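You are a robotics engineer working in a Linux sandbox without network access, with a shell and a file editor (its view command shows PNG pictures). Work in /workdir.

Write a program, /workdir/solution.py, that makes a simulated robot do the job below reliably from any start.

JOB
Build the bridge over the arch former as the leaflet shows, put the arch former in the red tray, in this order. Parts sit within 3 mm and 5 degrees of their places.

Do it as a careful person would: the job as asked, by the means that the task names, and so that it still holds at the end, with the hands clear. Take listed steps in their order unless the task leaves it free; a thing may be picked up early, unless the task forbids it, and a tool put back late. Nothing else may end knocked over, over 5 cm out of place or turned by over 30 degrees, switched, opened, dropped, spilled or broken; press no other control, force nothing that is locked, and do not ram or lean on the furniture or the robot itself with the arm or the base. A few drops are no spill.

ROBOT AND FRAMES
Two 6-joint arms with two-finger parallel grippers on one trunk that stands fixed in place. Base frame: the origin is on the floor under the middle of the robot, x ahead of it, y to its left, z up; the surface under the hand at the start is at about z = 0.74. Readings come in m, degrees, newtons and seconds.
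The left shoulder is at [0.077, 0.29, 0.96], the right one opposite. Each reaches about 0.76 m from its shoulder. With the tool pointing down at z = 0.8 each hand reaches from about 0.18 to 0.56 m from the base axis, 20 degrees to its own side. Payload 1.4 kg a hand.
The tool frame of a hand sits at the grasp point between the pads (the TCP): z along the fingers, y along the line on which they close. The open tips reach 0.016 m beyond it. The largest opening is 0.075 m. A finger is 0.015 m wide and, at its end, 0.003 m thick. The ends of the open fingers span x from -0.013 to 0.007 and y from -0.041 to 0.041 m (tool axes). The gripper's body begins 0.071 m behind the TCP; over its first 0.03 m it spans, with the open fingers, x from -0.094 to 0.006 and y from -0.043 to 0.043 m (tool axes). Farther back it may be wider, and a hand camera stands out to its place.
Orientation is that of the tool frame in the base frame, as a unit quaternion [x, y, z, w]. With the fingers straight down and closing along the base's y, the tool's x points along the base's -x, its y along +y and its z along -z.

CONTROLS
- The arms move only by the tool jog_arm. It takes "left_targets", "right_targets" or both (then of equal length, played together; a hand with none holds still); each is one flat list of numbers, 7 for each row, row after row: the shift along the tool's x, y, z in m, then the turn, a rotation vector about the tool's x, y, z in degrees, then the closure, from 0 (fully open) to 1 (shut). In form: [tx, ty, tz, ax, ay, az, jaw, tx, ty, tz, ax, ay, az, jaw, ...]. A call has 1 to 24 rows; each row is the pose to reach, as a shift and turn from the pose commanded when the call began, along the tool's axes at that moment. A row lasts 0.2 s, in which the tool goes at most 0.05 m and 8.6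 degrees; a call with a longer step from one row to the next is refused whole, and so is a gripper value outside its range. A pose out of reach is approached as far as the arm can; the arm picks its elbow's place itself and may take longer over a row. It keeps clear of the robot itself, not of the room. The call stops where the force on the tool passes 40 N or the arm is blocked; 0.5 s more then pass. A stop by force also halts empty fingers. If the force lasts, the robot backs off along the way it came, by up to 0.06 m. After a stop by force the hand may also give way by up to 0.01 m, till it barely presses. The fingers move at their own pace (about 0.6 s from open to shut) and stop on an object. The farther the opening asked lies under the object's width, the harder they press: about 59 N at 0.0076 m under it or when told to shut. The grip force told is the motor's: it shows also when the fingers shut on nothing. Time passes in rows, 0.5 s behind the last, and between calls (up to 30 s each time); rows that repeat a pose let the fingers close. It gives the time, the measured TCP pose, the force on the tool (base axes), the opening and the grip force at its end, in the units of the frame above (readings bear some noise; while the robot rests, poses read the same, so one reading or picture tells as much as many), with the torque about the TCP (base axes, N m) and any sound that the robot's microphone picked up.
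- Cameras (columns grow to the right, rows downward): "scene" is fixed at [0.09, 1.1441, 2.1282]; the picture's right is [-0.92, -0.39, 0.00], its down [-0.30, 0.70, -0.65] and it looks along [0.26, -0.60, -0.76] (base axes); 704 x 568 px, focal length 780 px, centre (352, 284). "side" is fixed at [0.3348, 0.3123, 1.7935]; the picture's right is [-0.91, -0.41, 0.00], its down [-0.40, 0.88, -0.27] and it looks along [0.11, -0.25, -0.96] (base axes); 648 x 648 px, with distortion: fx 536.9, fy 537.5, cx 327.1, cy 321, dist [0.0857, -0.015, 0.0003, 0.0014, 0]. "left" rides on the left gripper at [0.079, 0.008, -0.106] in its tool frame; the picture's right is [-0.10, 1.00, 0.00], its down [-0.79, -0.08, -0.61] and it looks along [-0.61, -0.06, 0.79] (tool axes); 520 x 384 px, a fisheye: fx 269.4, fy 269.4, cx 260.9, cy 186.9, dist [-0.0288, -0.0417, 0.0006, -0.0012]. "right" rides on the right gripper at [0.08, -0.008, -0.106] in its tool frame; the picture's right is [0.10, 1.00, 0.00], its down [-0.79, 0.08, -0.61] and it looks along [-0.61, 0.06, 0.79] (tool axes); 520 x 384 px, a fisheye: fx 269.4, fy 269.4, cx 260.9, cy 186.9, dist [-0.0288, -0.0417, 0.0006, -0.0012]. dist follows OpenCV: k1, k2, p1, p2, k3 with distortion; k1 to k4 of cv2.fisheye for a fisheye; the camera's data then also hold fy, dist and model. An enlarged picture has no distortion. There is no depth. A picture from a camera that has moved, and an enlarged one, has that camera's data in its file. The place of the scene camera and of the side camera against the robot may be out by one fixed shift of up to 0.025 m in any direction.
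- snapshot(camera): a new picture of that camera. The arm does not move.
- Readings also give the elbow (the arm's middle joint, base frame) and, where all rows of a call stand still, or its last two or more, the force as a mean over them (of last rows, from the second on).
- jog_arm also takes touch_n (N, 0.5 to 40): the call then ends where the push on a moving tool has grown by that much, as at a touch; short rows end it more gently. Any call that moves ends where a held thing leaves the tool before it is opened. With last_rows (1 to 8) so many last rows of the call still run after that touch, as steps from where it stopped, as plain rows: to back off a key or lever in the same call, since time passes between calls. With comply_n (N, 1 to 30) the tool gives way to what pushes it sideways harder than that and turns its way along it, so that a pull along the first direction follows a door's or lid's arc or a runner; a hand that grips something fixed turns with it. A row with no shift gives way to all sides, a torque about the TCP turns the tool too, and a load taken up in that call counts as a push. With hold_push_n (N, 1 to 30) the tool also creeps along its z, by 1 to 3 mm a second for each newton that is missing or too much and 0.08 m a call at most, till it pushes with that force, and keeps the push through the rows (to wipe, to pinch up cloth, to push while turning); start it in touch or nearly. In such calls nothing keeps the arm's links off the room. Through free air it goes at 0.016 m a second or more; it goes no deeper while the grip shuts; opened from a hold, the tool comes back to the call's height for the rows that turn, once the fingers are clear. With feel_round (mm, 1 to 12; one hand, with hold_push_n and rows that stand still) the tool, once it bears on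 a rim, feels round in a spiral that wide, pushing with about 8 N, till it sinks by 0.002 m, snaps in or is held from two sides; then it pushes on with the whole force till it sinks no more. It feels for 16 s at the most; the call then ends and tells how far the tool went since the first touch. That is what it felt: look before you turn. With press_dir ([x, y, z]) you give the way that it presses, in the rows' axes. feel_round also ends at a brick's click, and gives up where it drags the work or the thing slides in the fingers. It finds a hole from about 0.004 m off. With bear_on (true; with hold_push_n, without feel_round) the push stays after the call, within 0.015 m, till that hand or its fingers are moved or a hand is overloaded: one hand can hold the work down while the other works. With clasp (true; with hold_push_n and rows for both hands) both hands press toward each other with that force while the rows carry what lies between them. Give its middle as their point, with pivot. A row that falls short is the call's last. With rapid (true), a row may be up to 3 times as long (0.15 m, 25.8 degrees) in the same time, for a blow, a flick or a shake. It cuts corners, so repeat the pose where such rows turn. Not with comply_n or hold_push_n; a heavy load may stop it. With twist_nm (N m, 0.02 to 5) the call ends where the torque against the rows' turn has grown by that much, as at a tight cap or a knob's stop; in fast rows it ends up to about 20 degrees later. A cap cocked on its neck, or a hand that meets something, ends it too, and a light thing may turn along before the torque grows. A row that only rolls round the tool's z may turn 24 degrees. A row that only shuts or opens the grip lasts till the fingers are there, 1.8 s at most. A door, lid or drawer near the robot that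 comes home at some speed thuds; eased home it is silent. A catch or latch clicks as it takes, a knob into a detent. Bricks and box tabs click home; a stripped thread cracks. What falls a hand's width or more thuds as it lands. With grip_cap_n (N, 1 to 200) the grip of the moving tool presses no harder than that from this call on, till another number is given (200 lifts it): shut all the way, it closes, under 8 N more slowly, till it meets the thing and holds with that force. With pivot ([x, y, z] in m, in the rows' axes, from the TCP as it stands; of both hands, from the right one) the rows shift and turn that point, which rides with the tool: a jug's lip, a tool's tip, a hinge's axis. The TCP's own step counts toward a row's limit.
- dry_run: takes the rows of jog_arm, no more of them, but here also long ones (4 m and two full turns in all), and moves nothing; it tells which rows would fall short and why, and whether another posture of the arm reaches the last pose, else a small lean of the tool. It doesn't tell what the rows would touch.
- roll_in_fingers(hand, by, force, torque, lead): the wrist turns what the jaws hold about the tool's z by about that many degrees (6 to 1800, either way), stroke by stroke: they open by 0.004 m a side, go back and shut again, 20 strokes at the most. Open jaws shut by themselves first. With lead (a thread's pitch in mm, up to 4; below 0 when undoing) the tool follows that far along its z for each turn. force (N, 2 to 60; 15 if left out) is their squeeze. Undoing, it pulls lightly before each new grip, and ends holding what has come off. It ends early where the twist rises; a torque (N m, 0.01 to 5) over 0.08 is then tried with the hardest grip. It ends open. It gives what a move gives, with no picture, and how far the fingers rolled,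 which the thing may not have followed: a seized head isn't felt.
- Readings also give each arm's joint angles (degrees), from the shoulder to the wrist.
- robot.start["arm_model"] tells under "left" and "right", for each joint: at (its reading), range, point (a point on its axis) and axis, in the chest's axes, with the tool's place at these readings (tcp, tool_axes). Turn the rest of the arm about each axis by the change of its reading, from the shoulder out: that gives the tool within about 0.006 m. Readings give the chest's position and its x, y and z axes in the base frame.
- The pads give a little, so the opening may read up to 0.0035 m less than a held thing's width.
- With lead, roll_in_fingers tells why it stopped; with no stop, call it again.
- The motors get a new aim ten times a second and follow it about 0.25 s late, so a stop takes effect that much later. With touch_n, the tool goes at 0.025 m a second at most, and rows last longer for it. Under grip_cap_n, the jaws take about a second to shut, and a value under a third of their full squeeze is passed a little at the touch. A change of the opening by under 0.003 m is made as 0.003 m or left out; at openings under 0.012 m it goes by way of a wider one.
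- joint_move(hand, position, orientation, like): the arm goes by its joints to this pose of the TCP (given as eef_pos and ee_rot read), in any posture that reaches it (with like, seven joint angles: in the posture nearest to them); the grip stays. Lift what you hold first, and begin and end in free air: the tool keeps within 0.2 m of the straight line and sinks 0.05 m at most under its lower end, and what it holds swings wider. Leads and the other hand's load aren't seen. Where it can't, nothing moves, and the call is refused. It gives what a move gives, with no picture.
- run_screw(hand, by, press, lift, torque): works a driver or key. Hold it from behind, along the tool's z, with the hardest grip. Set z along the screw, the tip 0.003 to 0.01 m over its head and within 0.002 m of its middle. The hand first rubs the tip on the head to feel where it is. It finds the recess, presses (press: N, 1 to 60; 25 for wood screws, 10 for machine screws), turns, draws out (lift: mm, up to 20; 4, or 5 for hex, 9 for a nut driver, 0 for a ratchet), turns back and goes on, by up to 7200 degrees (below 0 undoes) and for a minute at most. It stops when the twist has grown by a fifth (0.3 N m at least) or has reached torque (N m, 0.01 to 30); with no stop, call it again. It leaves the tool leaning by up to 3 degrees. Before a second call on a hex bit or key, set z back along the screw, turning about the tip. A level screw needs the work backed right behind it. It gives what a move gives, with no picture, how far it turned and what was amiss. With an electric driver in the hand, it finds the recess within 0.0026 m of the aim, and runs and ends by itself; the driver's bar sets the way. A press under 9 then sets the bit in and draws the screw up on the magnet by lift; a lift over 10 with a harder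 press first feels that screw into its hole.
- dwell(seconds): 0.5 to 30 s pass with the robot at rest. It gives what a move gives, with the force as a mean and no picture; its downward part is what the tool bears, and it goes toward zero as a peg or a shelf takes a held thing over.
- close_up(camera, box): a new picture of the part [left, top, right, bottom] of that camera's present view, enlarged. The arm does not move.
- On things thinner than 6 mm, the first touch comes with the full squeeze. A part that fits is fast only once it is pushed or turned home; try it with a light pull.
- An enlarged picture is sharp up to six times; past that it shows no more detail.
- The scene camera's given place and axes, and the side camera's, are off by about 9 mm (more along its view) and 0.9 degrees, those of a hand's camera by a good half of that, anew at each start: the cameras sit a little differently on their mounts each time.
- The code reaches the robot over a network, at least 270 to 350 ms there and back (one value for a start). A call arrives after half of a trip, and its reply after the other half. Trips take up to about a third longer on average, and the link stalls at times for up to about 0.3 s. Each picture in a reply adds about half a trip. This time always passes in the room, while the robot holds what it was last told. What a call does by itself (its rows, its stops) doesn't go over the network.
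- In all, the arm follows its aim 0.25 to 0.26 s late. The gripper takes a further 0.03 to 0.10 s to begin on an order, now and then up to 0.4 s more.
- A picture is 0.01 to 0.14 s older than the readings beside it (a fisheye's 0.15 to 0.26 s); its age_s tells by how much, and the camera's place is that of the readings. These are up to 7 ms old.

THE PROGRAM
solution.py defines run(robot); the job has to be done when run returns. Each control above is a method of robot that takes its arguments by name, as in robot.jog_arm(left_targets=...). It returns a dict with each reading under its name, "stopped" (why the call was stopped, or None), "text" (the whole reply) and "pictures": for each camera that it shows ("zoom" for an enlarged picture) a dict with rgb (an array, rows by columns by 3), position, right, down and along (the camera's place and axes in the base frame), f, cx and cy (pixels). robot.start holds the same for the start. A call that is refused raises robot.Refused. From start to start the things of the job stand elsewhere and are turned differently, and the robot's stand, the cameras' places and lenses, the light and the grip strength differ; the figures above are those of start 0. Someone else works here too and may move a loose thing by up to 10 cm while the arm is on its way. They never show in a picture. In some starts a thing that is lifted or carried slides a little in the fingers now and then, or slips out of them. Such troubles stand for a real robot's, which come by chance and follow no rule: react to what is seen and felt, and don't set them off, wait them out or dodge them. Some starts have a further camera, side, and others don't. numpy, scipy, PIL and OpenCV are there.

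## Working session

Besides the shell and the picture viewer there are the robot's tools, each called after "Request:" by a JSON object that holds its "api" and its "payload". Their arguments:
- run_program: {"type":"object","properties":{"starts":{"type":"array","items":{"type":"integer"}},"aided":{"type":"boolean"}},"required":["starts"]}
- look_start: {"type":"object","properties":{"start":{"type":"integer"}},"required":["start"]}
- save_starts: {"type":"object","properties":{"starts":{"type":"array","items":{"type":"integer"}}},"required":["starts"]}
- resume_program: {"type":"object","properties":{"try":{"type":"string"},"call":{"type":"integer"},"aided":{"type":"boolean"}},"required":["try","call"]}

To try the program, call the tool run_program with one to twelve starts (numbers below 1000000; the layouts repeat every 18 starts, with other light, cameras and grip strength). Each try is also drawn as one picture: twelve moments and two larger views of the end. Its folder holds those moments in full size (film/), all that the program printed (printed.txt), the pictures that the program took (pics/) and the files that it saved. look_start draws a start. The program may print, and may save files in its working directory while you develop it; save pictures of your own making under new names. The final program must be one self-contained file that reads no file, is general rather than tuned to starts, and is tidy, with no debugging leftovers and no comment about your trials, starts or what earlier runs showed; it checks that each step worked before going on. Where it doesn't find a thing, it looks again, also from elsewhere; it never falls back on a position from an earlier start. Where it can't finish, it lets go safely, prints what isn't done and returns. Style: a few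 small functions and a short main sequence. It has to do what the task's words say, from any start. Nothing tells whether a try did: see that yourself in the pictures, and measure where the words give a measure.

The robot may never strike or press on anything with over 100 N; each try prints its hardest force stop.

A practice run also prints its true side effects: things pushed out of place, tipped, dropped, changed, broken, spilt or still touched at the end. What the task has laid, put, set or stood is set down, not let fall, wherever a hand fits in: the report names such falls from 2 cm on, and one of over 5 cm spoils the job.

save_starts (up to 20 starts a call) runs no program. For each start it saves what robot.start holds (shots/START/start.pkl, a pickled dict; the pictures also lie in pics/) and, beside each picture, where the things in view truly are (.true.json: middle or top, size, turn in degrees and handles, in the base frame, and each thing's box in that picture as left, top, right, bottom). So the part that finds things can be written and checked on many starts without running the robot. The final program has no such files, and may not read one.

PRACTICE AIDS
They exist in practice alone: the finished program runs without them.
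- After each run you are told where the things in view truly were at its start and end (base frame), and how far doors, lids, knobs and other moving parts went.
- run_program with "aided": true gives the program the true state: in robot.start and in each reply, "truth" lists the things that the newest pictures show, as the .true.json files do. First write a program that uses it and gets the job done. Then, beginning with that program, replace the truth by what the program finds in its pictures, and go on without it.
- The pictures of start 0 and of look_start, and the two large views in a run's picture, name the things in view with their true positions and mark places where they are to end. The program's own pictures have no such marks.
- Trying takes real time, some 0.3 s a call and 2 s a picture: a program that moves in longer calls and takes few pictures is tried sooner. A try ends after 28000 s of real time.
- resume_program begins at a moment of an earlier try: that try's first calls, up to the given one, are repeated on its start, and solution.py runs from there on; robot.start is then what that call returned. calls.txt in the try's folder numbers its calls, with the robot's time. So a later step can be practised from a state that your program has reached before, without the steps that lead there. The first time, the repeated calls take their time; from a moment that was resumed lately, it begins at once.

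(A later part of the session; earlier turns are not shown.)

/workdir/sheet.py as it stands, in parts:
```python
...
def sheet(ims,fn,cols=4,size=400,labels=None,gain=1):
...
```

View /workdir/start0/pics/000_scene.png

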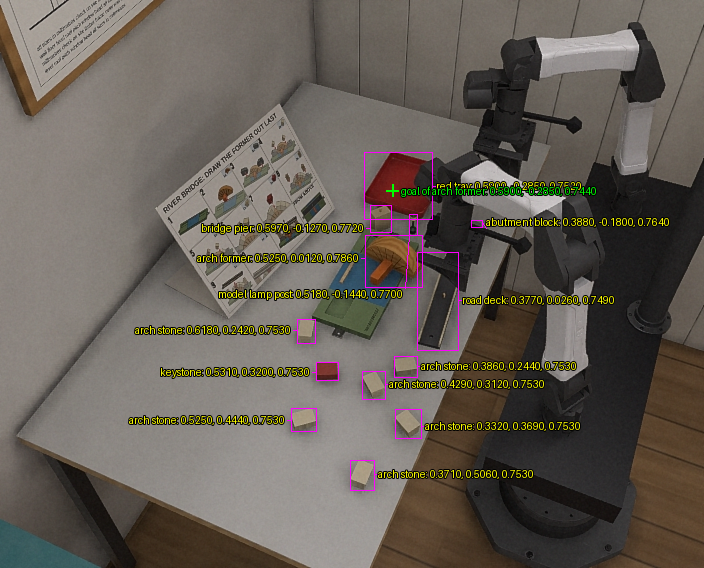

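View /workdir/start0/pics/000_side.png

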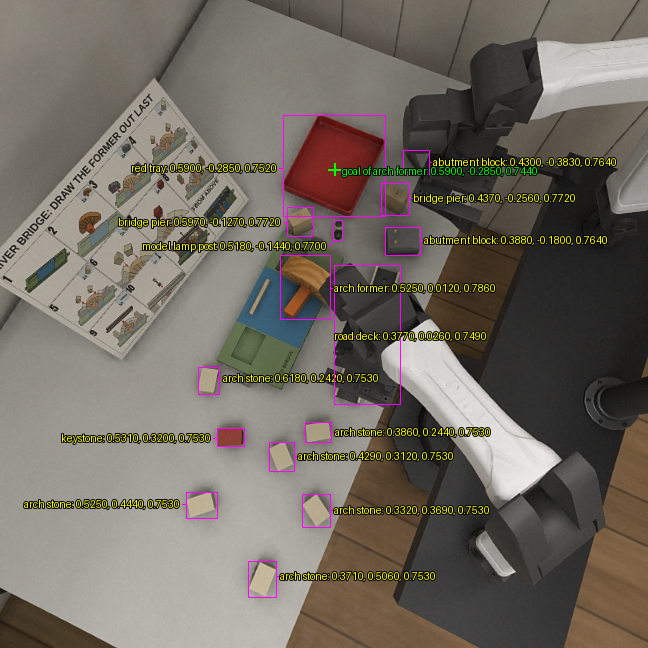

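```bash
cd /workdir && ls pics runs runs/*/ | head -100; cat meas1.py meas2.py meas3.py meas4.py kcal.py kcal2.py fing2.py sheet.py solution.py
```

```text
pics:
mont0.png
mont1.png
mont2.png
v.png
v2.png

runs:
001_start0
003_start0
004_start0
005_start0
005_start1
005_start5
005_start9

runs/001_start0/:
calls.txt
film
film.png
pics
printed.txt
solution.py

runs/003_start0/:
calls.txt
film
film.png
pics
printed.txt
solution.py

runs/004_start0/:
calls.txt
data.pkl
film
film.png
pics
printed.txt
solution.py

runs/005_start0/:
calls.txt
data.pkl
film
film.png
pics
printed.txt
solution.py

runs/005_start1/:
calls.txt
data.pkl
film
film.png
pics
printed.txt
solution.py

runs/005_start5/:
calls.txt
data.pkl
film
film.png
pics
printed.txt
solution.py

runs/005_start9/:
calls.txt
data.pkl
film
film.png
pics
printed.txt
solution.py
from vis0 import *
import pickle;from sheet import sheet
D=pickle.load(open('runs/004_start0/data.pkl','rb'))
def peg(x,y,z,r,h,c): return lathe([(r,z),(r,z+h-c),(r-c*.5,z+h)],x,y)
def stone(wi,wo,h,L): return Shape([prism([(-wi/2,0),(wi/2,0),(wo/2,h),(-wo/2,h)],(-L/2,L/2))])
def abut(L,W,h,hs,ls,py,px,r,ph): return Shape([prism([(-L/2,0),(L/2,0),(L/2,h),(-L/2+ls,h),(-L/2,hs)],(-W/2,W/2)),peg(px,py,h,r,ph,2),peg(-px,py,h,r,ph,2)])
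def pier(W,t,h,r,ph): return Shape([box((-W/2,W/2),(-t/2,t/2),(0,h)),peg(0,0,h,r,ph,2)])
def lamp(r0,h0,h1,rs,h2,r1,h3,h4): return Shape([lathe([(r0,0),(r0,h0),(rs,h1)]),lathe([(rs,h1),(rs,h2)]),lathe([(r1,h2),(r1,h3),(.8,h4)])])
def deck(L,W,t,rw,rh,r,ph,hy,hr):
    ring=lambda y:[[(hr*np.cos(a),y+hr*np.sin(a),t),(hr*np.cos(a+.4),y+hr*np.sin(a+.4),t)] for a in np.arange(0,6.2,.393)]
    return Shape([box((-W/2,W/2),(-L/2,L/2),(0,t)),box((-W/2,-W/2+rw),(-L/2,L/2),(t,t+rh)),box((W/2-rw,W/2),(-L/2,L/2),(t,t+rh)),peg(0,0,t,r,ph,2)],ring(hy)+ring(-hy))
out=[]
def go(make,par,free,idx,T0,Rs=(12,8,6,4,3,2,2,1.5)):
    sh=make(**par);vs=[];Ts=[]
    for i in idx:
        v=View(D[i][3]);T,s=max((fit(sh,coarse(sh,moved(T0,np.r_[v.T[:3,2]*dz,0,0,a]),v,90),v,Rs) for a in(-.06,0,.06) for dz in (-.006,.006)),key=lambda r:r[1]);print(i,round(s,2),end='; ');vs.append(v);Ts.append(T)
    par,Ts=bundle(make,par,free,vs,Ts)
    out.extend(draw(v,[(make(**par),T)]) for v,T in zip(vs,Ts))
    print([ (between(T0,T)*[1000,1000,1000,57,57,57]).round(1) for T in Ts])
if __name__=='__main__':
  at=lambda x,y,a:shift(x,y,.74)@turn(Z,a-90)
  go(stone,dict(wi=23,wo=31,h=26,L=44),['wi','wo','h'],[38,39,40,41,42],at(.429,.312,-131))
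  go(abut,dict(L=65,W=44,h=40,hs=27,ls=22.5,py=20,px=11,r=2.6,ph=8),['L','h','hs','ls','py','px','r','ph'],[0,1,2,3,4],at(.388,-.18,25))
  go(pier,dict(W=44,t=26,h=56,r=2.6,ph=8),['t','h','r','ph'],[5,6,7,8,9],at(.437,-.256,-99))
  go(deck,dict(L=280,W=50,t=8,rw=4,rh=6,r=2.6,ph=9,hy=118,hr=3.5),['W','t','rw','rh','r','ph','hy','hr'],[16,17,19,24,33],at(.377,.026,96))
  sheet(out,'pics/v.png',5,380)
from meas1 import *
import meas1,json
def peg(x,y,z,r,h,c,rt): return lathe([(r,z),(r,z+h-c),(rt,z+h)],x,y)
def abut(L,W,h,hs,ls,py,px,r,ph,c,rt): return Shape([prism([(-L/2,0),(L/2,0),(L/2,h),(-L/2+ls,h),(-L/2,hs)],(-W/2,W/2)),peg(px,py,h,r,ph,c,rt),peg(-px,py,h,r,ph,c,rt)])
def pier(W,t,h,r,ph,c,rt): return Shape([box((-W/2,W/2),(-t/2,t/2),(0,h)),peg(0,0,h,r,ph,c,rt)])
def former(R,half,top,t,hw,z0,z1,hl):
    a=np.radians(np.linspace(-half,half,8));zc=top-R*np.cos(np.radians(half/7));s=R*np.sin(np.radians(half))
    return Shape([prism([(-s,0),(s,0)]+list(zip(R*np.sin(a),zc+R*np.cos(a))),(-t/2,t/2)),box((-t/2-hl,-t/2),(-hw/2,hw/2),(z0,z1))])
def rect(x0,x1,y0,y1,z):
    c=[(x0,y0,z),(x1,y0,z),(x1,y1,z),(x0,y1,z)];return [[c[i],c[i-1]] for i in range(4)]
def plate(x0,x1,L,h,pw,y0,y1,d,rv,sx,st,sl,sh):
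    lines=rect(-pw/2,pw/2,y0,y1,0)+rect(-pw/2,pw/2,-y0,-y1,0)+[[(x0,s*rv,0),(x1,s*rv,0)] for s in(1,-1)]
    return Shape([box((x0,x1),(-L/2,L/2),(-h,0)),box((sx,sx+st),(-sl/2,sl/2),(0,sh))],lines)
if __name__=='__main__':
  at=lambda x,y,a,z=.74:shift(x,y,z)@turn(Z,a-90)
  go(abut,dict(L=65.4,W=44,h=39.2,hs=27.3,ls=23.5,py=19,px=11,r=3,ph=9,c=3,rt=1.5),['L','h','hs','ls','py','px','r','ph','c','rt'],[0,1,2,3,4],at(.388,-.18,25))
  go(pier,dict(W=44,t=26,h=56,r=3,ph=9,c=3,rt=1.5),['t','h','r','ph','c','rt'],[6,7,8,9],at(.437,-.256,-99))
  go(lamp,dict(r0=9,h0=13,h1=18,rs=3,h2=42,r1=7,h3=54,h4=61),['r0','h0','h1','rs','h2','r1','h3'],[10,11,12,13],at(.518,-.144,0))
  T=at(.525,.012,170,.756)@shift(.032)
  go(former,dict(R=72,half=65,top=61,t=40,hw=22,z0=4,z1=26,hl=65),['half','top','t','hw','z0','z1','hl'],[14,15,26,35],T)
  import PIL.Image
  p=json.load(open('runs/003_start0/pics/005_zoom.json'));p['rgb']=np.array(PIL.Image.open('runs/003_start0/pics/005_zoom.png').convert('RGB'));D.append((0,0,0,p))
  go(plate,dict(x0=-95,x1=45,L=300,h=16,pw=46,y0=65,y1=132,d=5,rv=65,sx=21,st=8,sl=70,sh=6),['x0','x1','h','pw','y0','y1','rv','sx','st','sl','sh'],[28,37,49,14,15],shift(.585,.05,.756))
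  sheet(out[4:],'pics/v.png',5,380)
from meas2 import *
import PIL.Image
def plate(x0,x1,L,h,pw,y0,y1,d,sx,st,sl,sh):
    lines=[[(x0,s*y0,0),(-pw/2,s*y0,0)] for s in(1,-1)]+[[(x1,s*y0,0),(pw/2,s*y0,0)] for s in(1,-1)]
    for z in(0,-d):lines+=rect(-pw/2,pw/2,y0,y1,z)+rect(-pw/2,pw/2,-y0,-y1,z)
    lines+=rect(x0,x1,-L/2,L/2,0)+rect(x0,x1,-L/2,L/2,-h)
    Z_=(-h,0);bl=[box((x0,-pw/2),(-L/2,L/2),Z_),box((x1,pw/2),(-L/2,L/2),Z_),box((x0,x1),(-y0,y0),Z_),box((x0,x1),(y1,L/2),Z_),box((x0,x1),(-y1,-L/2),Z_),box((x0,x1),(-L/2,L/2),(-h,-d))]
    return Shape([box((sx,sx+st),(-sl/2,sl/2),(0,sh))],lines,bl)
at=lambda x,y,a,z=.74:shift(x,y,z)@turn(Z,a-90)
T=at(.525,.012,-10,.756)@shift(.032)
go(former,dict(R=72,half=65,top=61,t=40,hw=22,z0=4,z1=26,hl=65),['R','half','top','t','hw','z0','z1'],[14,15,26,35],T)
p=json.load(open('runs/003_start0/pics/005_zoom.json'));p['rgb']=np.array(PIL.Image.open('runs/003_start0/pics/005_zoom.png').convert('RGB'));D.append((0,0,0,p))
for i in(7,8):
  p=json.load(open(f'runs/001_start0/pics/00{i}_zoom.json'));p['rgb']=np.array(PIL.Image.open(f'runs/001_start0/pics/00{i}_zoom.png').convert('RGB'));D.append((0,0,0,p))
for pw in(45,47):
  go(plate,dict(x0=-95,x1=45,L=300,h=16,pw=pw,y0=64,y1=132.5,d=5,sx=21,st=7,sl=80,sh=5),['x0','x1','h','pw','y0','y1','d','sx','st','sl','sh'],[28,37,49,14,15,50,51],shift(.58,.05,.756))
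sheet(out[:4]+out[-5:-3]+out[-2:],'pics/v.png',4,480)
from meas2 import *
import vis0
gam=2.2
def match2(v,u,n,t,R):
    s=np.arange(-int(2*R)-4,int(2*R)+5)
    g=u[:,None,None]+n[:,None,None]*s[None,:,None,None]+t[:,None,None]*np.array([-3,-1.5,0,1.5,3])[:,None]
    pr=cv2.remap(v.img,g.reshape(len(u),-1,2).astype('f4'),None,cv2.INTER_LINEAR,borderMode=cv2.BORDER_REPLICATE).reshape(len(u),len(s),5,3).mean(2)
    m=pr.mean((1,2),keepdims=True);pr=(pr/m)**gam*m/gam
    G=np.linalg.norm(ndimage.gaussian_filter1d(pr,1.2,axis=1,order=1),axis=2)
    pk=(G[:,1:-1]>=G[:,2:])&(G[:,1:-1]>G[:,:-2]);sc=pk*G[:,1:-1]/(G[:,1:-1]+6)*np.exp(-.5*(s[1:-1]/R)**2)
    k=sc.argmax(1)+1;i=np.arange(len(u));a,b,c=G[i,k-1],G[i,k],G[i,k+1]
    d=s[k]+np.clip(.5*(a-c)/np.minimum(a-2*b+c,-1e-6),-1,1)
    return d,b*b/(b*b+9)*(sc.max(1)>0)
vis0.match=match2
at=lambda x,y,a,z=.74:shift(x,y,z)@turn(Z,a-90)
for gam in (1,2.2):
  print('gamma',gam)
  go(stone,dict(wi=23,wo=31,h=26,L=44),['wi','wo','h'],[38,39,40,41,42],at(.429,.312,-131))
  go(abut,dict(L=65.4,W=44,h=39.2,hs=27.3,ls=23.5,py=18,px=11,r=3,ph=9,c=3,rt=1.5),['L','h','hs','ls','py','px','r','ph'],[1,2,3,4],at(.388,-.18,25))
  go(pier,dict(W=44,t=26,h=56,r=3,ph=9,c=3,rt=1.5),['t','h','r','ph'],[6,7,8,9],at(.437,-.256,-99))
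v=D[41][3]['rgb'];w=D[9][3]['rgb'];a=D[4][3]['rgb']
import PIL.Image
s=np.array(PIL.Image.open('runs/001_start0/pics/007_zoom.png').convert('RGB'))
sheet([v[180:340,170:330][::-1,::-1],w[260:420,180:340][::-1,::-1],a[290:450,120:280][::-1,::-1],s[300:460,150:310],s[160:320,180:340],D[15][3]['rgb'][130:290,0:160]],'pics/v.png',3,560,gain=1.4)
from meas2 import *
import kin0
def plate():
    x0,x1,L,h,pw,y0,y1,rv=-95,45,300,16,44.9,66.2,132.55,64
    lines=[[(x0,s*rv,0),(x1-2,s*rv,0)] for s in(1,-1)]+rect(-pw/2,pw/2,y0,y1,0)+rect(-pw/2,pw/2,-y0,-y1,0)
    return Shape([box((x0,x1),(-L/2,L/2),(-h,0)),box((21.5,28.3),(-40,40),(0,5))],lines)
if __name__=='__main__':
  PL=plate();res={};fi=[]
  for s in(0,1,9,5):
    C,st,data=pickle.load(open(f'runs/005_start{s}/data.pkl','rb'))
    fi+=[d[3]['rgb'][::-1,::-1] for d in data if d[0]=='finger'][:3]
    for tag,h,r,z in data:
        if tag!='plate':continue
        v=View(z);T0=shift(*C)
        T,sc=max((fit(PL,coarse(PL,moved(T0,np.r_[v.T[:3,2]*dz,0,0,a]),v,60),v,(10,6,4,3,2,1.5)) for a in(-.04,0,.04) for dz in (0,)),key=lambda r:r[1])
        cam=T0@inv(T)@v.T
        tcp=pose(r[h+'_eef_pos'],Rotation.from_quat(r[h+'_ee_rot']).as_matrix())
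        res.setdefault((s,h),[]).append((sc,cam,v.T,tcp,np.array(r[h+'_joint angles'])[[0,1,3,4,5,6]]))
        if s==0 and h=='left':out.append(draw(v,[(PL,T)]))
    for h in('left','right'):
        print(s,h,np.round([a[0] for a in res[s,h]],2))
  pickle.dump(res,open('kcal.pkl','wb'))
  sheet(fi[:3]+fi[3:12:3],'pics/v.png',3,520,gain=1.6);sheet(out[:12],'pics/v2.png',4,300)
from vis0 import *
import pickle,kin0
from kin0 import Rx,Ry,Rz,DOWN
res=pickle.load(open('kcal.pkl','rb'))
def chain(s,q):
    R=Rz(-s*q[0]);p=np.array([.06,.3*s,.96]);P=[p];A=[-s*Z];p=p+R@[.02,0,0]
    P+=[p];A+=[R[:,1]];R=R@Ry(q[1]);p=p+R@[0,0,.264]
    P+=[p];A+=[R[:,1]];R=R@Ry(q[2]-np.pi/2);p=p+R@[.245,0,.06]
    P+=[p];A+=[R[:,1]];R=R@Ry(q[3]-np.pi/2);p=p+R@[0,0,-.074]
    P+=[p];A+=[s*R[:,0]];R=R@Rx(s*(q[4]-np.pi/2));P+=[p];A+=[s*R[:,2]];R=R@Rz(s*q[5])@DOWN
    return np.array(P),np.array(A),pose(p+R@[.044,0,.1663],R)
def torque(s,q):
    P,A,T=chain(s,q)
    c=[(P[1]+P[2])/2,(P[2]+P[3])/2,P[4],P[4]+.07*T[:3,2]];m=[1.2,1.0,.8,.7];first=[1,2,3,5]
    return np.array([sum(mm*np.cross(cc-P[j],-9.8*Z)@A[j] for cc,mm,f in zip(c,m,first) if j<=f) for j in range(6)])
if __name__=='__main__':
 for mode in(0,1,2):
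  print('mode',mode)
  for st in(0,1,9,5):
    rows={h:[a for a in res[st,h] if a[0]>(.6 if st==0 else .74)] for h in('left','right')}
    pre={h:[(kin0.ik(s,a[3][:3,3],a[3][:3,:3])[0],) for a in rows[h]] for h,s in(('left',1),('right',-1))}
    tq={h:[torque(s,q[0]) for q in pre[h]] for h,s in(('left',1),('right',-1))}
    def f(x,show=False):
        o=[]
        for i,(h,s) in enumerate((('left',1),('right',-1))):
            p=x[2+24*i:26+24*i];E=[]
            for a,(q,),t in zip(rows[h],pre[h],tq[h]):
                dq=p[:6]+(p[12:18]*t if mode>0 else 0)+(p[18:24]*np.tanh(t/.05) if mode>1 else 0)
                T=chain(s,q+dq*DEG)[2]@moved(inv(a[3])@a[2],p[6:12]*[MM,MM,MM,DEG,DEG,DEG])
                tcp=inv(a[2])@a[3]
                E.append(between(T@tcp,shift(x[0]*MM,x[1]*MM)@a[1]@tcp)/[MM,MM,MM,DEG,DEG,DEG])
            E=np.array(E);o+=[(E/[1,1,1,.3,.3,.3]).ravel(),p[:6]/2,p[6:9]/4,p[9:12]/.6,p[12:18]/[1,.3,.3,1,1,1],p[18:]/.7]
            if show:print(st,h,len(E),'rms',E.std(0).round(2),'off',p[:6].round(1),'cam',p[6:12].round(1),'k',p[13:17].round(2),p[22].round(2),x[:2].round(1))
        return np.concatenate(o+[x[:2]/10])
    r=least_squares(f,np.zeros(50),loss='soft_l1');f(r.x,True)
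 for k in res: 
    a=res[k][0];print(k,(inv(a[3])@a[2])[:3].ravel())
from vis0 import *
import pickle;from sheet import sheet
D=pickle.load(open('runs/004_start0/data.pkl','rb'))
def fingers(w,x0,x1,hyp,st,g0,gt,t0,zk,t1,t2):
    S=[]
    for s in(1,-1):
        def ring(z,t): 
            g=w/2+g0+(16-z)*gt
            return [(x,s*y,z) for x in(x0-(16-z)*hyp,x1+(16-z)*st) for y in(g,g+t)]
        S+=[np.array(ring(16,t0)+ring(zk,t1)),np.array(ring(zk,t1)+ring(-28,t2))]
    return Shape(S)
par=dict(x0=-6,x1=6,hyp=.88,st=.04,g0=0,gt=.04,t0=2.5,zk=-8,t1=5.5,t2=12)
tcp=lambda r,h:pose(r[h+'_eef_pos'],Rotation.from_quat(r[h+'_ee_rot']).as_matrix())
obs=[];Ts=[]
for s in(0,1,9,5):
    C,st,data=pickle.load(open(f'runs/005_start{s}/data.pkl','rb'))
    for h in('left','right'):
        for tag,hh,r,z in [d for d in data if d[0]=='finger' and d[1]==h][:3]:
            v=View(z);v.T=inv(tcp(r,h))@v.T;obs.append((v,r[h+'_grip_width']*1000,len(Ts)))
        Ts.append(np.eye(4))
    del data
for i in(44,46,48):
    v=View(D[i][3]);v.T=inv(tcp(D[i][2],'left'))@v.T;obs.append((v,75,len(Ts)));Ts.append(np.eye(4))
def sil(sh,T,v):
    e,t=samples(sh,T,v,4);P,Dd=pts(sh,e,t);u,n,tt=normals(v,T,P,Dd)
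    m=np.zeros(v.img.shape[:2],'u1')
    for k in range(4):cv2.fillConvexPoly(m,cv2.convexHull(v.project(apply(T,sh.V[8*k:8*k+8])).round().astype('i4')),1)
    m=cv2.erode(m,np.ones((5,5)));ok=(m[u[:,1].astype(int),u[:,0].astype(int)]==0)&(P[:,2]>-.026)
    return e[ok],t[ok]
for j in range(len(Ts)):
    v,w,_=[o for o in obs if o[2]==j][0];sh=fingers(w,**par)
    Ts[j]=coarse(sh,Ts[j],v,60)
free=list(par)
for it in range(12):
    rows=[];rs=[];ws=[]
    for v,w,j in obs:
        sh=fingers(w,**par);T=Ts[j];e,t=sil(sh,T,v);P,Dd=pts(sh,e,t);u,n,tt=normals(v,T,P,Dd);d,wt=match(v,u,n,tt,[10,8,6,5,4,3,2][min(it,6)])
        J=np.zeros((len(e),len(free)+6*len(Ts)))
        for k,f in enumerate(free):J[:,k]=((v.project(apply(T,pts(sh,e,t,fingers(w,**{**par,f:par[f]+1e-3}).V)[0]))-u)*n).sum(1)/1e-3
        for k,s in enumerate(np.eye(6)):J[:,len(free)+6*j+k]=((v.project(apply(moved(T,s*1e-5),P))-u)*n).sum(1)/1e-5
        rows.append(J);rs.append(d);ws.append(wt*.3)
    J,d,w=np.vstack(rows),np.concatenate(rs),np.concatenate(ws);x=np.zeros(J.shape[1])
    L=np.diag([1]*len(free)+([1/.004**2]*3+[1/.008**2]*3)*8+([1/.01**2]*3+[1/.04**2]*3)*3);x0=np.r_[np.zeros(len(free)),np.concatenate([between(np.eye(4),T) for T in Ts])]
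    L[1,1]=1e4
    for k in range(6):
        ww=w/(1+((d-J@x)/(3 if it<5 else .7))**2);H=J.T@(J*ww[:,None])+L;x=np.linalg.solve(H,J.T@(ww*d)-L@x0)
    for k,n in enumerate(free):par[n]+=x[k]
    Ts=[moved(T,x[len(free)+6*i:][:6]) for i,T in enumerate(Ts)]
print({k:round(float(v),3) for k,v in par.items()},np.median(abs(d)),[round(o[1],1) for o in obs[:6]])
M=np.array([between(np.eye(4),T)/[MM,MM,MM,DEG,DEG,DEG] for T in Ts]);print(M.round(2),M[:8].mean(0))
sheet([draw(v,[(fingers(w,**par),Ts[j])],1.8) for v,w,j in [obs[i] for i in(0,2,21,24,25,26)]],'pics/v.png',3,520)
import cv2,numpy as np
def sheet(ims,fn,cols=4,size=400,labels=None,gain=1):
    out=[]
    for i,im in enumerate(ims):
        s=size/max(im.shape[:2]);im=cv2.resize(im,None,fx=s,fy=s,interpolation=cv2.INTER_AREA if s<1 else cv2.INTER_CUBIC)
        c=np.zeros((size,size,3),'u1');c[:im.shape[0],:im.shape[1]]=np.clip(im[:size,:size].astype(float)*gain,0,255)
        cv2.putText(c,str(labels[i] if labels else i),(4,16),0,.5,(255,255,0),1);out.append(c)
    while len(out)%cols:out.append(out[0]*0)
    cv2.imwrite(fn,np.vstack([np.hstack(out[i:i+cols]) for i in range(0,len(out),cols)])[...,::-1])
import sys;sys.path.insert(0,'/workdir')
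from dev0 import *
def run(robot):
    data=[]
    tray=[t for t in robot.start['truth'] if t['name']=='red tray'][0]
    st=robot.start['pictures']
    import os;s=int(os.getcwd().split('start')[-1])%18
    C=np.array({0:[.58,.05,.756],1:[.53,.05,.756],9:[.48,0,.756],5:[.63,0,.756]}[s])
    def go(h,p,R):
        q,d=ik(S[h],np.array(p),R)
        if margin(q)<2 or d>.512: return None
        try: return robot.joint_move(hand=h,position=list(map(float,p)),orientation=quat(R),like=np.insert(np.degrees(q),2,0).tolist())
        except robot.Refused as e: print(e)
    rng=np.random.default_rng(s)
    for h,o in(('left','right'),('right','left')):
        go(o,[.25,.5*S[o],1.0],DOWN)
        r=go(h,[.42,.42*S[h],.93],tool(0))
        for c in(0,.4,.7,0):
            r=robot.jog_arm(**{h+'_targets':[0,0,0,0,0,0,c]*6})
            z=robot.close_up(camera=h,box=[150,100,370,320]);data.append(('finger',h,r,z['pictures']['zoom']))
        n=0
        while n<16:
            R=tool(rng.uniform(5,50),-S[h]*rng.uniform(-20,85),-S[h]*rng.uniform(-20,35))
            p=C+[rng.uniform(-.12,-.02),rng.uniform(-.1,.1),rng.uniform(.12,.18)]
            cam=p+R@[.079,0,-.106];v=R.T@(C+[-.025,0,0]-cam);v/=np.linalg.norm(v)
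            if cam[2]<.9 or (p+R@[-.094,0,-.071])[2]<.87 or v@[-.3,0,.95]<.93:continue
            if not go(h,p,R):continue
            r=robot.dwell(seconds=.5);n+=1
            z=robot.close_up(camera=h,box=box_at(handcam(robot,r,h),C+[-.025,0,0],.13));data.append(('plate',h,r,z['pictures']['zoom']))
    pickle.dump((C,robot.start,data),open('data.pkl','wb'))
```

```bash
cd /workdir && ls runs/001_start0/pics runs/003_start0/pics; cat runs/001_start0/calls.txt | head -40; cat runs/003_start0/calls.txt | head -40
```

```text
runs/001_start0/pics:
000_left.json
000_left.png
000_right.json
000_right.png
000_scene.json
000_scene.png
000_side.json
000_side.png
001_zoom.json
001_zoom.png
002_zoom.json
002_zoom.png
003_zoom.json
003_zoom.png
004_zoom.json
004_zoom.png
005_zoom.json
005_zoom.png
006_zoom.json
006_zoom.png
007_zoom.json
007_zoom.png
008_zoom.json
008_zoom.png
009_zoom.json
009_zoom.png

runs/003_start0/pics:
000_left.json
000_left.png
000_right.json
000_right.png
000_scene.json
000_scene.png
000_side.json
000_side.png
003_left.json
003_left.png
004_zoom.json
004_zoom.png
005_zoom.json
005_zoom.png
1 0.2 s close_up
2 0.8 s close_up
3 1.3 s close_up
4 1.8 s close_up
5 2.4 s close_up
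6 2.9 s close_up
7 3.4 s close_up
8 4.0 s close_up
9 4.5 s close_up
1 1.4 s joint_move
2 3.0 s joint_move
3 3.3 s snapshot
4 3.9 s close_up
5 4.4 s close_up
6 5.7 s jog_arm
7 6.0 s dry_run
8 7.1 s jog_arm
9 8.2 s jog_arm
10 9.3 s jog_arm
11 10.4 s jog_arm
12 11.5 s jog_arm
13 12.6 s jog_arm
14 14.5 s jog_arm
15 15.5 s jog_arm
16 16.6 s jog_arm
17 17.7 s jog_arm
18 18.7 s jog_arm
19 19.8 s jog_arm
20 20.8 s jog_arm
21 22.7 s jog_arm
22 23.8 s jog_arm
23 24.8 s jog_arm
24 25.9 s jog_arm
25 27.0 s jog_arm
26 28.1 s jog_arm
27 29.1 s jog_arm
28 31.0 s jog_arm
29 32.0 s jog_arm
30 33.1 s jog_arm
31 34.2 s jog_arm
32 35.2 s jog_arm
33 36.3 s jog_arm
34 37.4 s jog_arm
35 39.2 s jog_arm
36 40.4 s jog_arm
37 41.4 s jog_arm
38 42.5 s jog_arm
39 43.5 s jog_arm
40 44.6 s jog_arm
```

```bash
cd /workdir && python3 -c "
from sheet import sheet
import PIL.Image,numpy as np
ims=[np.array(PIL.Image.open(f'runs/001_start0/pics/00{i}_zoom.png').convert('RGB')) for i in range(1,10)]
sheet(ims,'pics/v.png',3,560,gain=1.2)
"
```

```text
(no output)
```

View /workdir/pics/v.png

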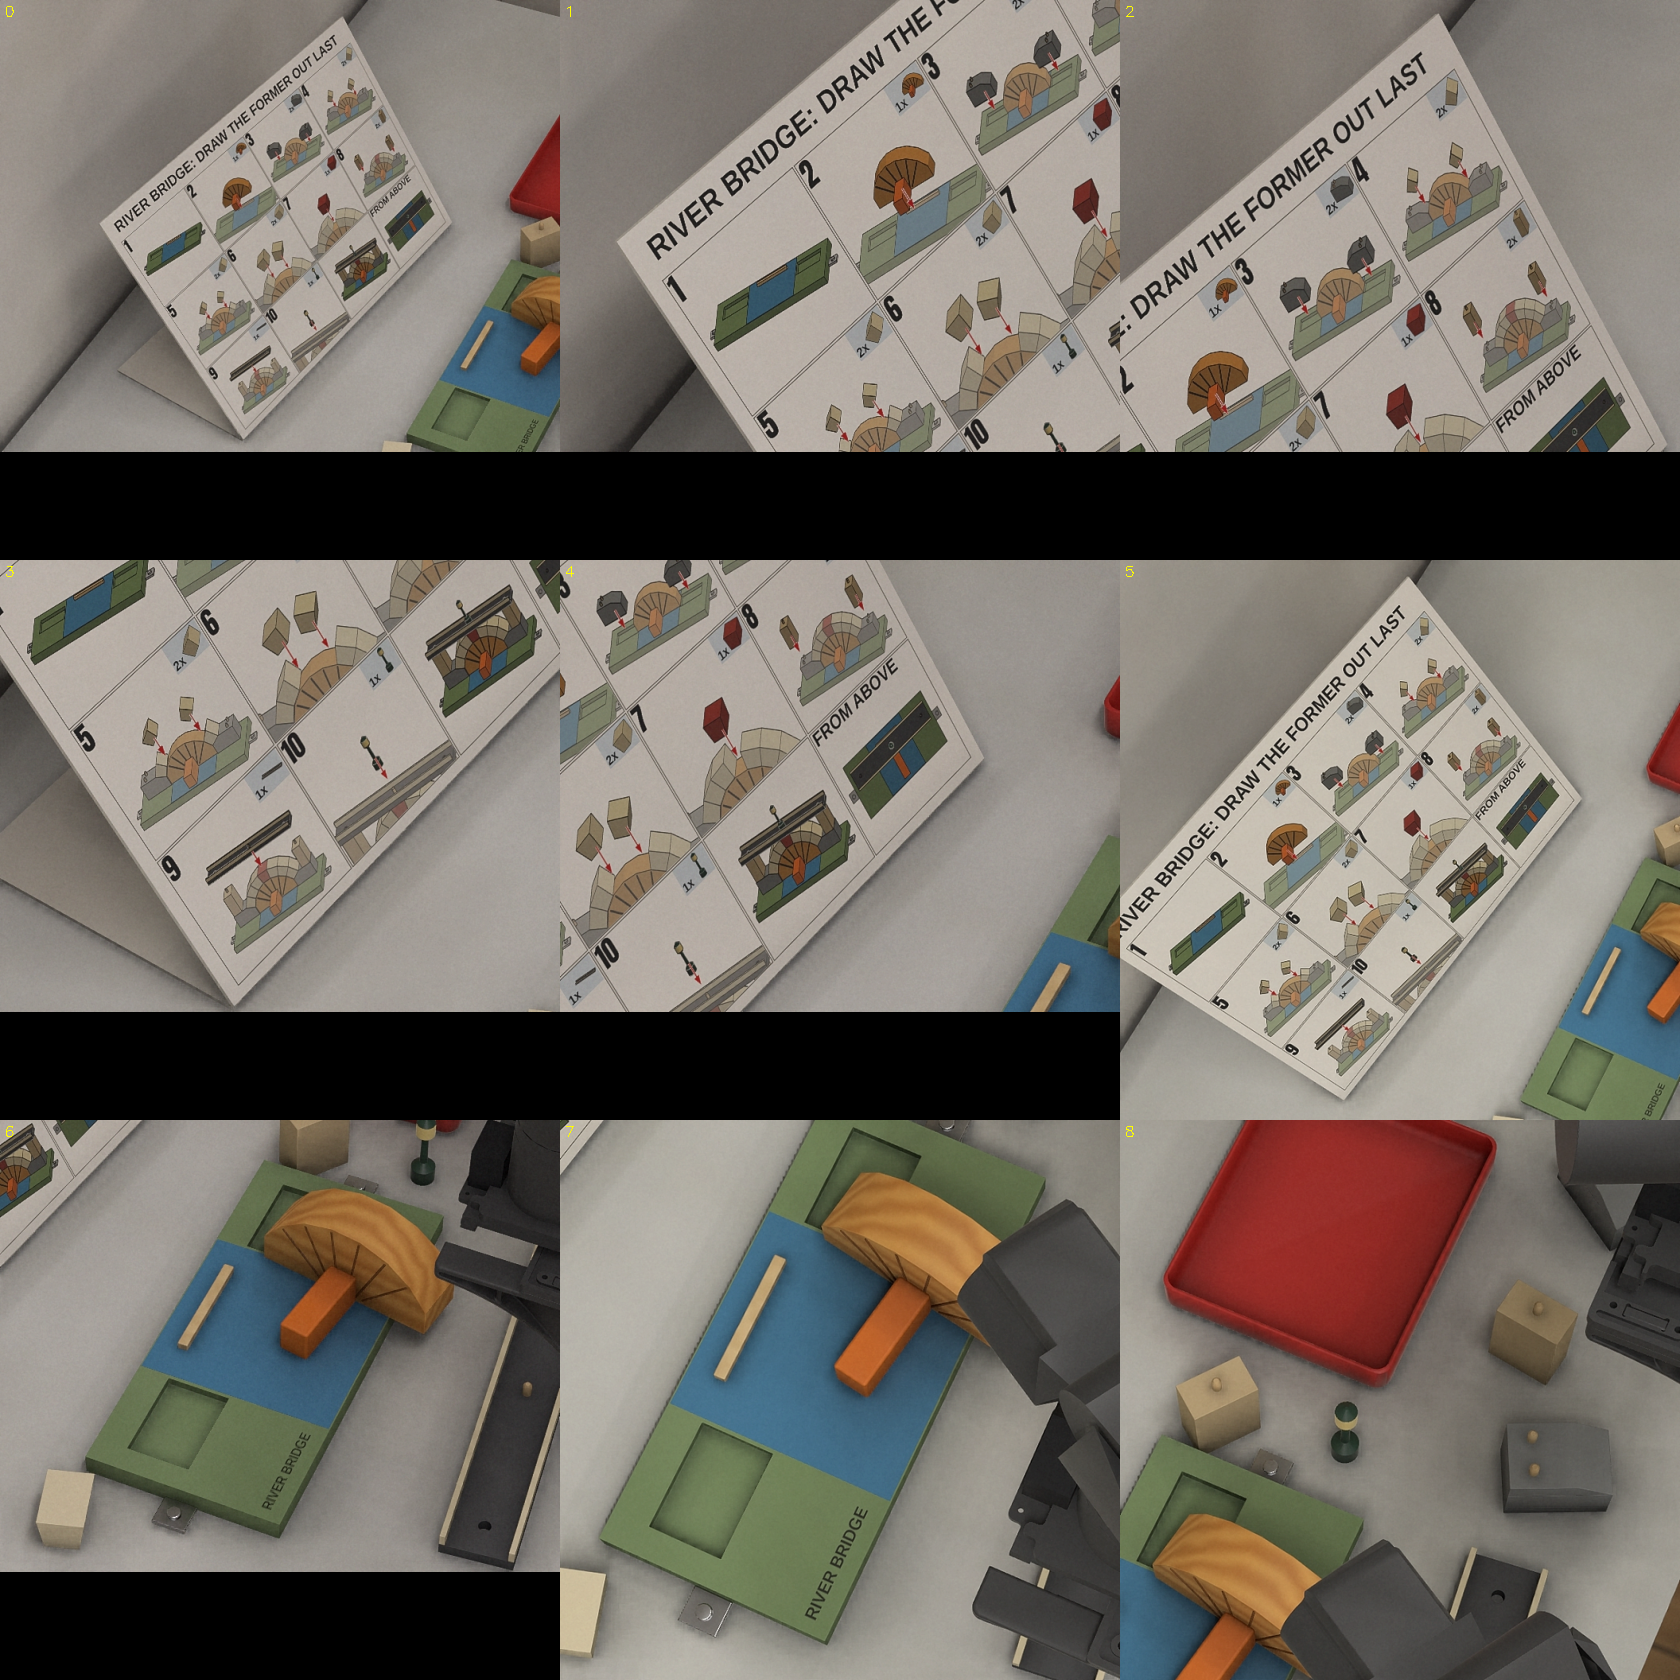

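```bash
cd /workdir && cat runs/003_start0/solution.py; head -c 5000 runs/003_start0/printed.txt
```

```text
import numpy as np
from scipy.spatial.transform import Rotation as Ro
LIM=np.radians([[-148,173],[-88,118],[2,175],[-88,88],[2,178],[-118,118]])
def rot(v): return Ro.from_rotvec(v).as_matrix()
def Rx(a): return rot([a,0,0])
def Ry(a): return rot([0,a,0])
def Rz(a): return rot([0,0,a])
DOWN=np.diag([-1.,1,-1])
def fk(side,q):
    s=side
    R=Rz(-s*q[0]);p=np.array([.06,.3*s,.96])+R@[.02,0,0]
    R=R@Ry(q[1]);p=p+R@[0,0,.264]
    R=R@Ry(q[2]-np.pi/2);p=p+R@[.245,0,.06]
    R=R@Ry(q[3]-np.pi/2);p=p+R@[0,0,-.074]
    R=R@Rx(s*(q[4]-np.pi/2))@Rz(s*q[5])@DOWN
    return p+R@[.044,0,.1663],R
def ik(s,p,R):
    w=p-R@[.044,0,.1663]-[.06,.3*s,.96]
    az=np.arctan2(w[1],w[0]);r=np.hypot(w[0],w[1])-.02
    M=Rz(-az)@R@DOWN   # = Ry(a) Rx(b) Rz(c)
    b=np.arcsin(-M[1,2]);a=np.arctan2(M[0,2],M[2,2]);c=np.arctan2(M[1,0],M[1,1])
    u,v=r+.074*np.sin(a),w[2]+.074*np.cos(a)
    L1,L2=.264,np.hypot(.245,.06);d=np.hypot(u,v)
    k=(d*d-L1*L1-L2*L2)/(2*L1*L2)
    if k>1: return None,d
    e=np.arccos(k);q2=np.arctan2(u,v)-np.arctan2(L2*np.sin(e),L1+L2*np.cos(e));q3=e+np.arctan2(.06,.245)
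    return np.array([-s*az,q2,q3,a+np.pi-q2-q3,s*b+np.pi/2,s*c]),d
def margin(q):
    return -99 if q is None else np.degrees(min((q-LIM[:,0]).min(),(LIM[:,1]-q).min()))
import os,sys,time,pickle
np.set_printoptions(precision=4,suppress=True,linewidth=200)
def quat(R): return Ro.from_matrix(R).as_quat().tolist()
def pose(r,h): return np.array(r[h+'_eef_pos']),Ro.from_quat(r[h+'_ee_rot']).as_matrix()
def run(robot):
    print(os.getcwd(),os.path.exists('/workdir/kin0.py'))
    R=Ry(np.radians(-25))@DOWN
    r=robot.joint_move(hand='right',position=[.35,-.4,1.0],orientation=quat(DOWN))
    print(r['text']);print(r.keys())
    p=np.array([.52,.12,.98])
    r=robot.joint_move(hand='left',position=p.tolist(),orientation=quat(R))
    print(r['text']);print('ik',np.degrees(ik(1,p,R)[0]))
    r=robot.snapshot(camera='left');print(r['text']);print(r.keys())
    for box in ([200,60,330,190],[130,0,390,200]):
        r=robot.close_up(camera='left',box=box);print(r['text'],{k:v for k,v in r['pictures']['zoom'].items() if k!='rgb'},r['pictures']['zoom']['rgb'].shape)
    r=robot.jog_arm(left_targets=[0,0,0,0,0,0,0]);print(r['text'],r['pictures'].keys())
    r=robot.dry_run(left_targets=[0,0,0.5,0,0,0,0]);print(r['text'])
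    def step(d,n=1):
        t=time.time()
        r=robot.jog_arm(left_targets=(list(R.T@np.array(d))+[0,0,0,0])*n)
        p[:]+=d
        pm,Rm=pose(r,'left')
        print(r['time_s'],d,'err mm',(pm-p)*1000,'qerr',np.degrees(ik(1,pm,Rm)[0]-ik(1,p,R)[0]).round(2),r['left_force'],round(time.time()-t,1))
    for ax in range(3):
        for sg in(1,-1):
            for k in range(6):
                d=[0,0,0];d[ax]=sg*.002;step(d)
            step([0,0,0],5)
    for ax in range(3):
        for sg in(1,-1):
            d=[0,0,0];d[ax]=sg*.03;step(d);step([0,0,0],5)
/workdir/runs/003_start0 True
time_s: 1.4
left_eef_pos: [0.3073, 0.1302, 0.973]
left_ee_rot: [0.002, 1.0, -0.002, 0.0]
left_force: [-0.5, 0.2, 0.2]
left_torque: [0.02, 0.0, -0.01]
left_grip_width: 0.075
left_grasp_force: 0.1
left_joint angles: [30.2, 14.2, 0.0, 90.2, 75.6, 89.8, 30.0]
left_elbow: [0.133, 0.2572, 1.216]
right_eef_pos: [0.3503, -0.4005, 0.9999]
right_ee_rot: [-0.001, 1.0, -0.002, 0.001]
right_force: [-1.6, 0.7, -2.1]
right_torque: [-0.06, -0.02, -0.01]
right_grip_width: 0.075
right_grasp_force: 0.2
right_joint angles: [-16.6, 17.2, 0.0, 80.2, 82.5, 90.2, -16.7]
right_elbow: [0.154, -0.3281, 1.2121]
chest position: [0.0001, -0.0001, 0.96]
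chest axes: [[1.0, -0.0001, 0.0], [0.0001, 1.0, 0.0], [0.0, 0.0, 1.0]]
dict_keys(['stopped', 'text', 'time_s', 'left_eef_pos', 'left_ee_rot', 'left_force', 'left_torque', 'left_grip_width', 'left_grasp_force', 'left_joint angles', 'left_elbow', 'right_eef_pos', 'right_ee_rot', 'right_force', 'right_torque', 'right_grip_width', 'right_grasp_force', 'right_joint angles', 'right_elbow', 'chest position', 'chest axes', 'pictures'])
time_s: 3.0
left_eef_pos: [0.5177, 0.1209, 0.9801]
left_ee_rot: [-0.002, 0.976, 0.0, 0.216]
left_force: [-2.6, -0.2, -0.7]
left_torque: [0.03, 0.03, -0.03]
left_grip_width: 0.075
left_grasp_force: 0.1
left_joint angles: [22.7, 39.3, 0.0, 52.2, 65.1, 99.4, 21.0]
left_elbow: [0.233, 0.2281, 1.1641]
right_eef_pos: [0.3503, -0.4012, 0.9998]
right_ee_rot: [0.0, 1.0, -0.002, 0.001]
right_force: [-1.9, -0.3, -1.0]
right_torque: [-0.03, -0.03, 0.02]
right_grip_width: 0.075
right_grasp_force: 0.0
right_joint angles: [-16.8, 17.2, 0.0, 80.1, 82.5, 90.2, -16.8]
right_elbow: [0.154, -0.3281, 1.2121]
chest position: [0.0001, -0.0001, 0.96]
chest axes: [[1.0, 0.0, 0.0], [0.0, 1.0, 0.0], [0.0, 0.0, 1.0]]
ik [22.7336 40.2423 50.7432 65.7429 99.3996 20.7938]
taken
dict_keys(['stopped', 'text', 'taken', 'pictures'])
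3.57 times; it has an f, cx and cy of its own {'position': array([0.4013, 0.1282, 1.043 ]), 'right': array([0.0833, 0.9957, 0.0399]), 'down': array([ 0.4549, -0.0736,  0.8875]), 'along': array([ 0.8866, -0.0558, -0.459 ]), 'f': 960.5, 'cx': 242.7, 'cy': 508.7, 'age_s': 0.212} (520, 520, 3)
1.37 times; it has an f, cx and cy of its own {'position': array([0.4013, 0.1282, 1.043 ]), 'right': array([0.0833, 0.9957, 0.0399]), 'down': array([ 0.4549, -0.0736,  0.8875]), 'along': array([ 0.8867, -0.0558, -0.459 ]), 'f': 369.9, 'cx': 262.2, 'cy': 437.3, 'age_s': 0.185} (520, 520, 3)
time_s: 5.7
left_eef_pos: [0.5178, 0.1208, 0.9801]
left_ee_rot: [-0.002, 0.976, 0.0, 0.216]
left_force: [-2.2, 1.9, -0.2]
left_mean force: [-1.98, 1.37, -0.65]
left_torque: [-0.02, 0.0, 0.0]
left_grip_width: 0.075
left_grasp_force: 0.1
left_joint angles: [22.7, 39.4, 0.0, 52.2, 65.1, 99.4, 21.0]
left_elbow: [0.233, 0.2281, 1.1641]
right_eef_pos: [0.3504, -0.4012, 0.9998]
right_ee_rot: [0.0, 1.0, -0.002, 0.001]
right_force: [-1.2, 0.7, -0.5]
right_mean force: [-1.52, 0.17, -0.68]
right_torque: [-0.05, 0.0, -0.03]
right_grip_width: 0.075
right_grasp_force: 0.0
right_joint angles: [-16.8, 17.2, 0.0, 80.1, 82.6, 90.2, -16.8]
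right_elbow: [0.154, -0.3281, 1.2121]
left joints allow a turn about the tool's z of: [140.0, -100.0]
chest position: [0.0001, -0.0001, 0.96]
chest axes: [[1.0, 0.0, 0.0], [0.0, 1.0, 0.0], [0.0, 0.0, 1.0]] dict_keys([])
left hand would fall short: row 1 (row 1: the arm is stretched; short by 0.237 m and 0.0 degrees; no clear posture reaches the last pose from here)
7.1 [0.002, 0, 0] err mm [-1.3  0.2  0.7] qerr [ 0.02 -0.72  1.11 -0.58  0.02  0.24] [-4.1, 2.1, -1.4] 1.0
8.2 [0.002, 0, 0] err mm [-1.2  0.   0.3] qerr [ 0.06 -0.87  1.49 -0.91  0.07  0.25] [-0.4, 0.0, 0.1] 1.1
9.3 [0.002, 0, 0] err mm [-1.  -0.1 -0.1] qerr [ 0.1  -0.78  1.43 -0.9   0.19  0.27] [-3.7, 1.6, -1.9] 1.1
10.4 [0.002, 0, 0] err mm [-1.5 -0.2  0.1] qerr [ 0.11 -1.19  2.12 -1.33  0.13  0.28] [-2.8, 0.8, -1.7] 0.9
11.5 [0.002, 0, 0] err mm [-0.6  0.5  0. ] qerr [ 0.01 -0.77  1.42 -0.9   0.15  0.19] [-4.1, 2.6, -1.6] 0.9
12.6 [0.002, 0, 0] err mm [-1.3  0.4  0.5] qerr [ 0.05 -0.99  1.69 -0.95  0.17  0.23] [-2.5, 1.1, -1.8] 1.5
14.5 [0, 0, 0] err mm [-1.2  0.3  0.1] qerr [ 0.06 -0.98  1.77 -1.04  0.17  0.24] [-1.8, 1.2, -1.3] 1.5
15.5 [-0.002, 0, 0] err mm [-1.6  0.7 -0.9] qerr [ 0.02 -0.64  1.32 -0.57  0.15  0.24] [3.4, -0.9, 1.4] 0.9
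16.6 [-0.002, 0, 0] err mm [-1.6  0.6 -1.4] qerr [ 0.04 -0.65  1.44 -0.7   0.13  0.14] [4.2, -1.6, 1.0] 0.9
17.7 [-0.002, 0, 0] err mm [-1.   1.  -1.6] qerr [-0.03 -0.5   1.23 -0.64  0.1   0.07] [2.4, -1.1, 1.5] 1.6
18.7 [-0.002, 0, 0] err mm [-1.5  1.2 -1.4] qerr [-0.03 -0.67  1.45 -0.71  0.08 -0.04] [3.8, -1.5, 1.1] 0.9
19.8 [-0.002, 0, 0] err mm [-1.5  0.9 -1.7] qerr [ 0.   -0.63  1.44 -0.74  0.09 -0.01] [1.9, -1.2, 1.8] 1.0
20.8 [-0.002, 0, 0] err mm [-1.   1.  -0.6] qerr [-0.05 -0.61  1.18 -0.66 -0.02 -0.18] [-3.7, 2.0, -2.1] 1.0
22.7 [0, 0, 0] err mm [-1.   1.  -0.4] qerr [-0.05 -0.59  1.11 -0.6  -0.02 -0.18] [-0.5, 0.4, -0.9] 1.7
23.8 [0, 0.002, 0
```

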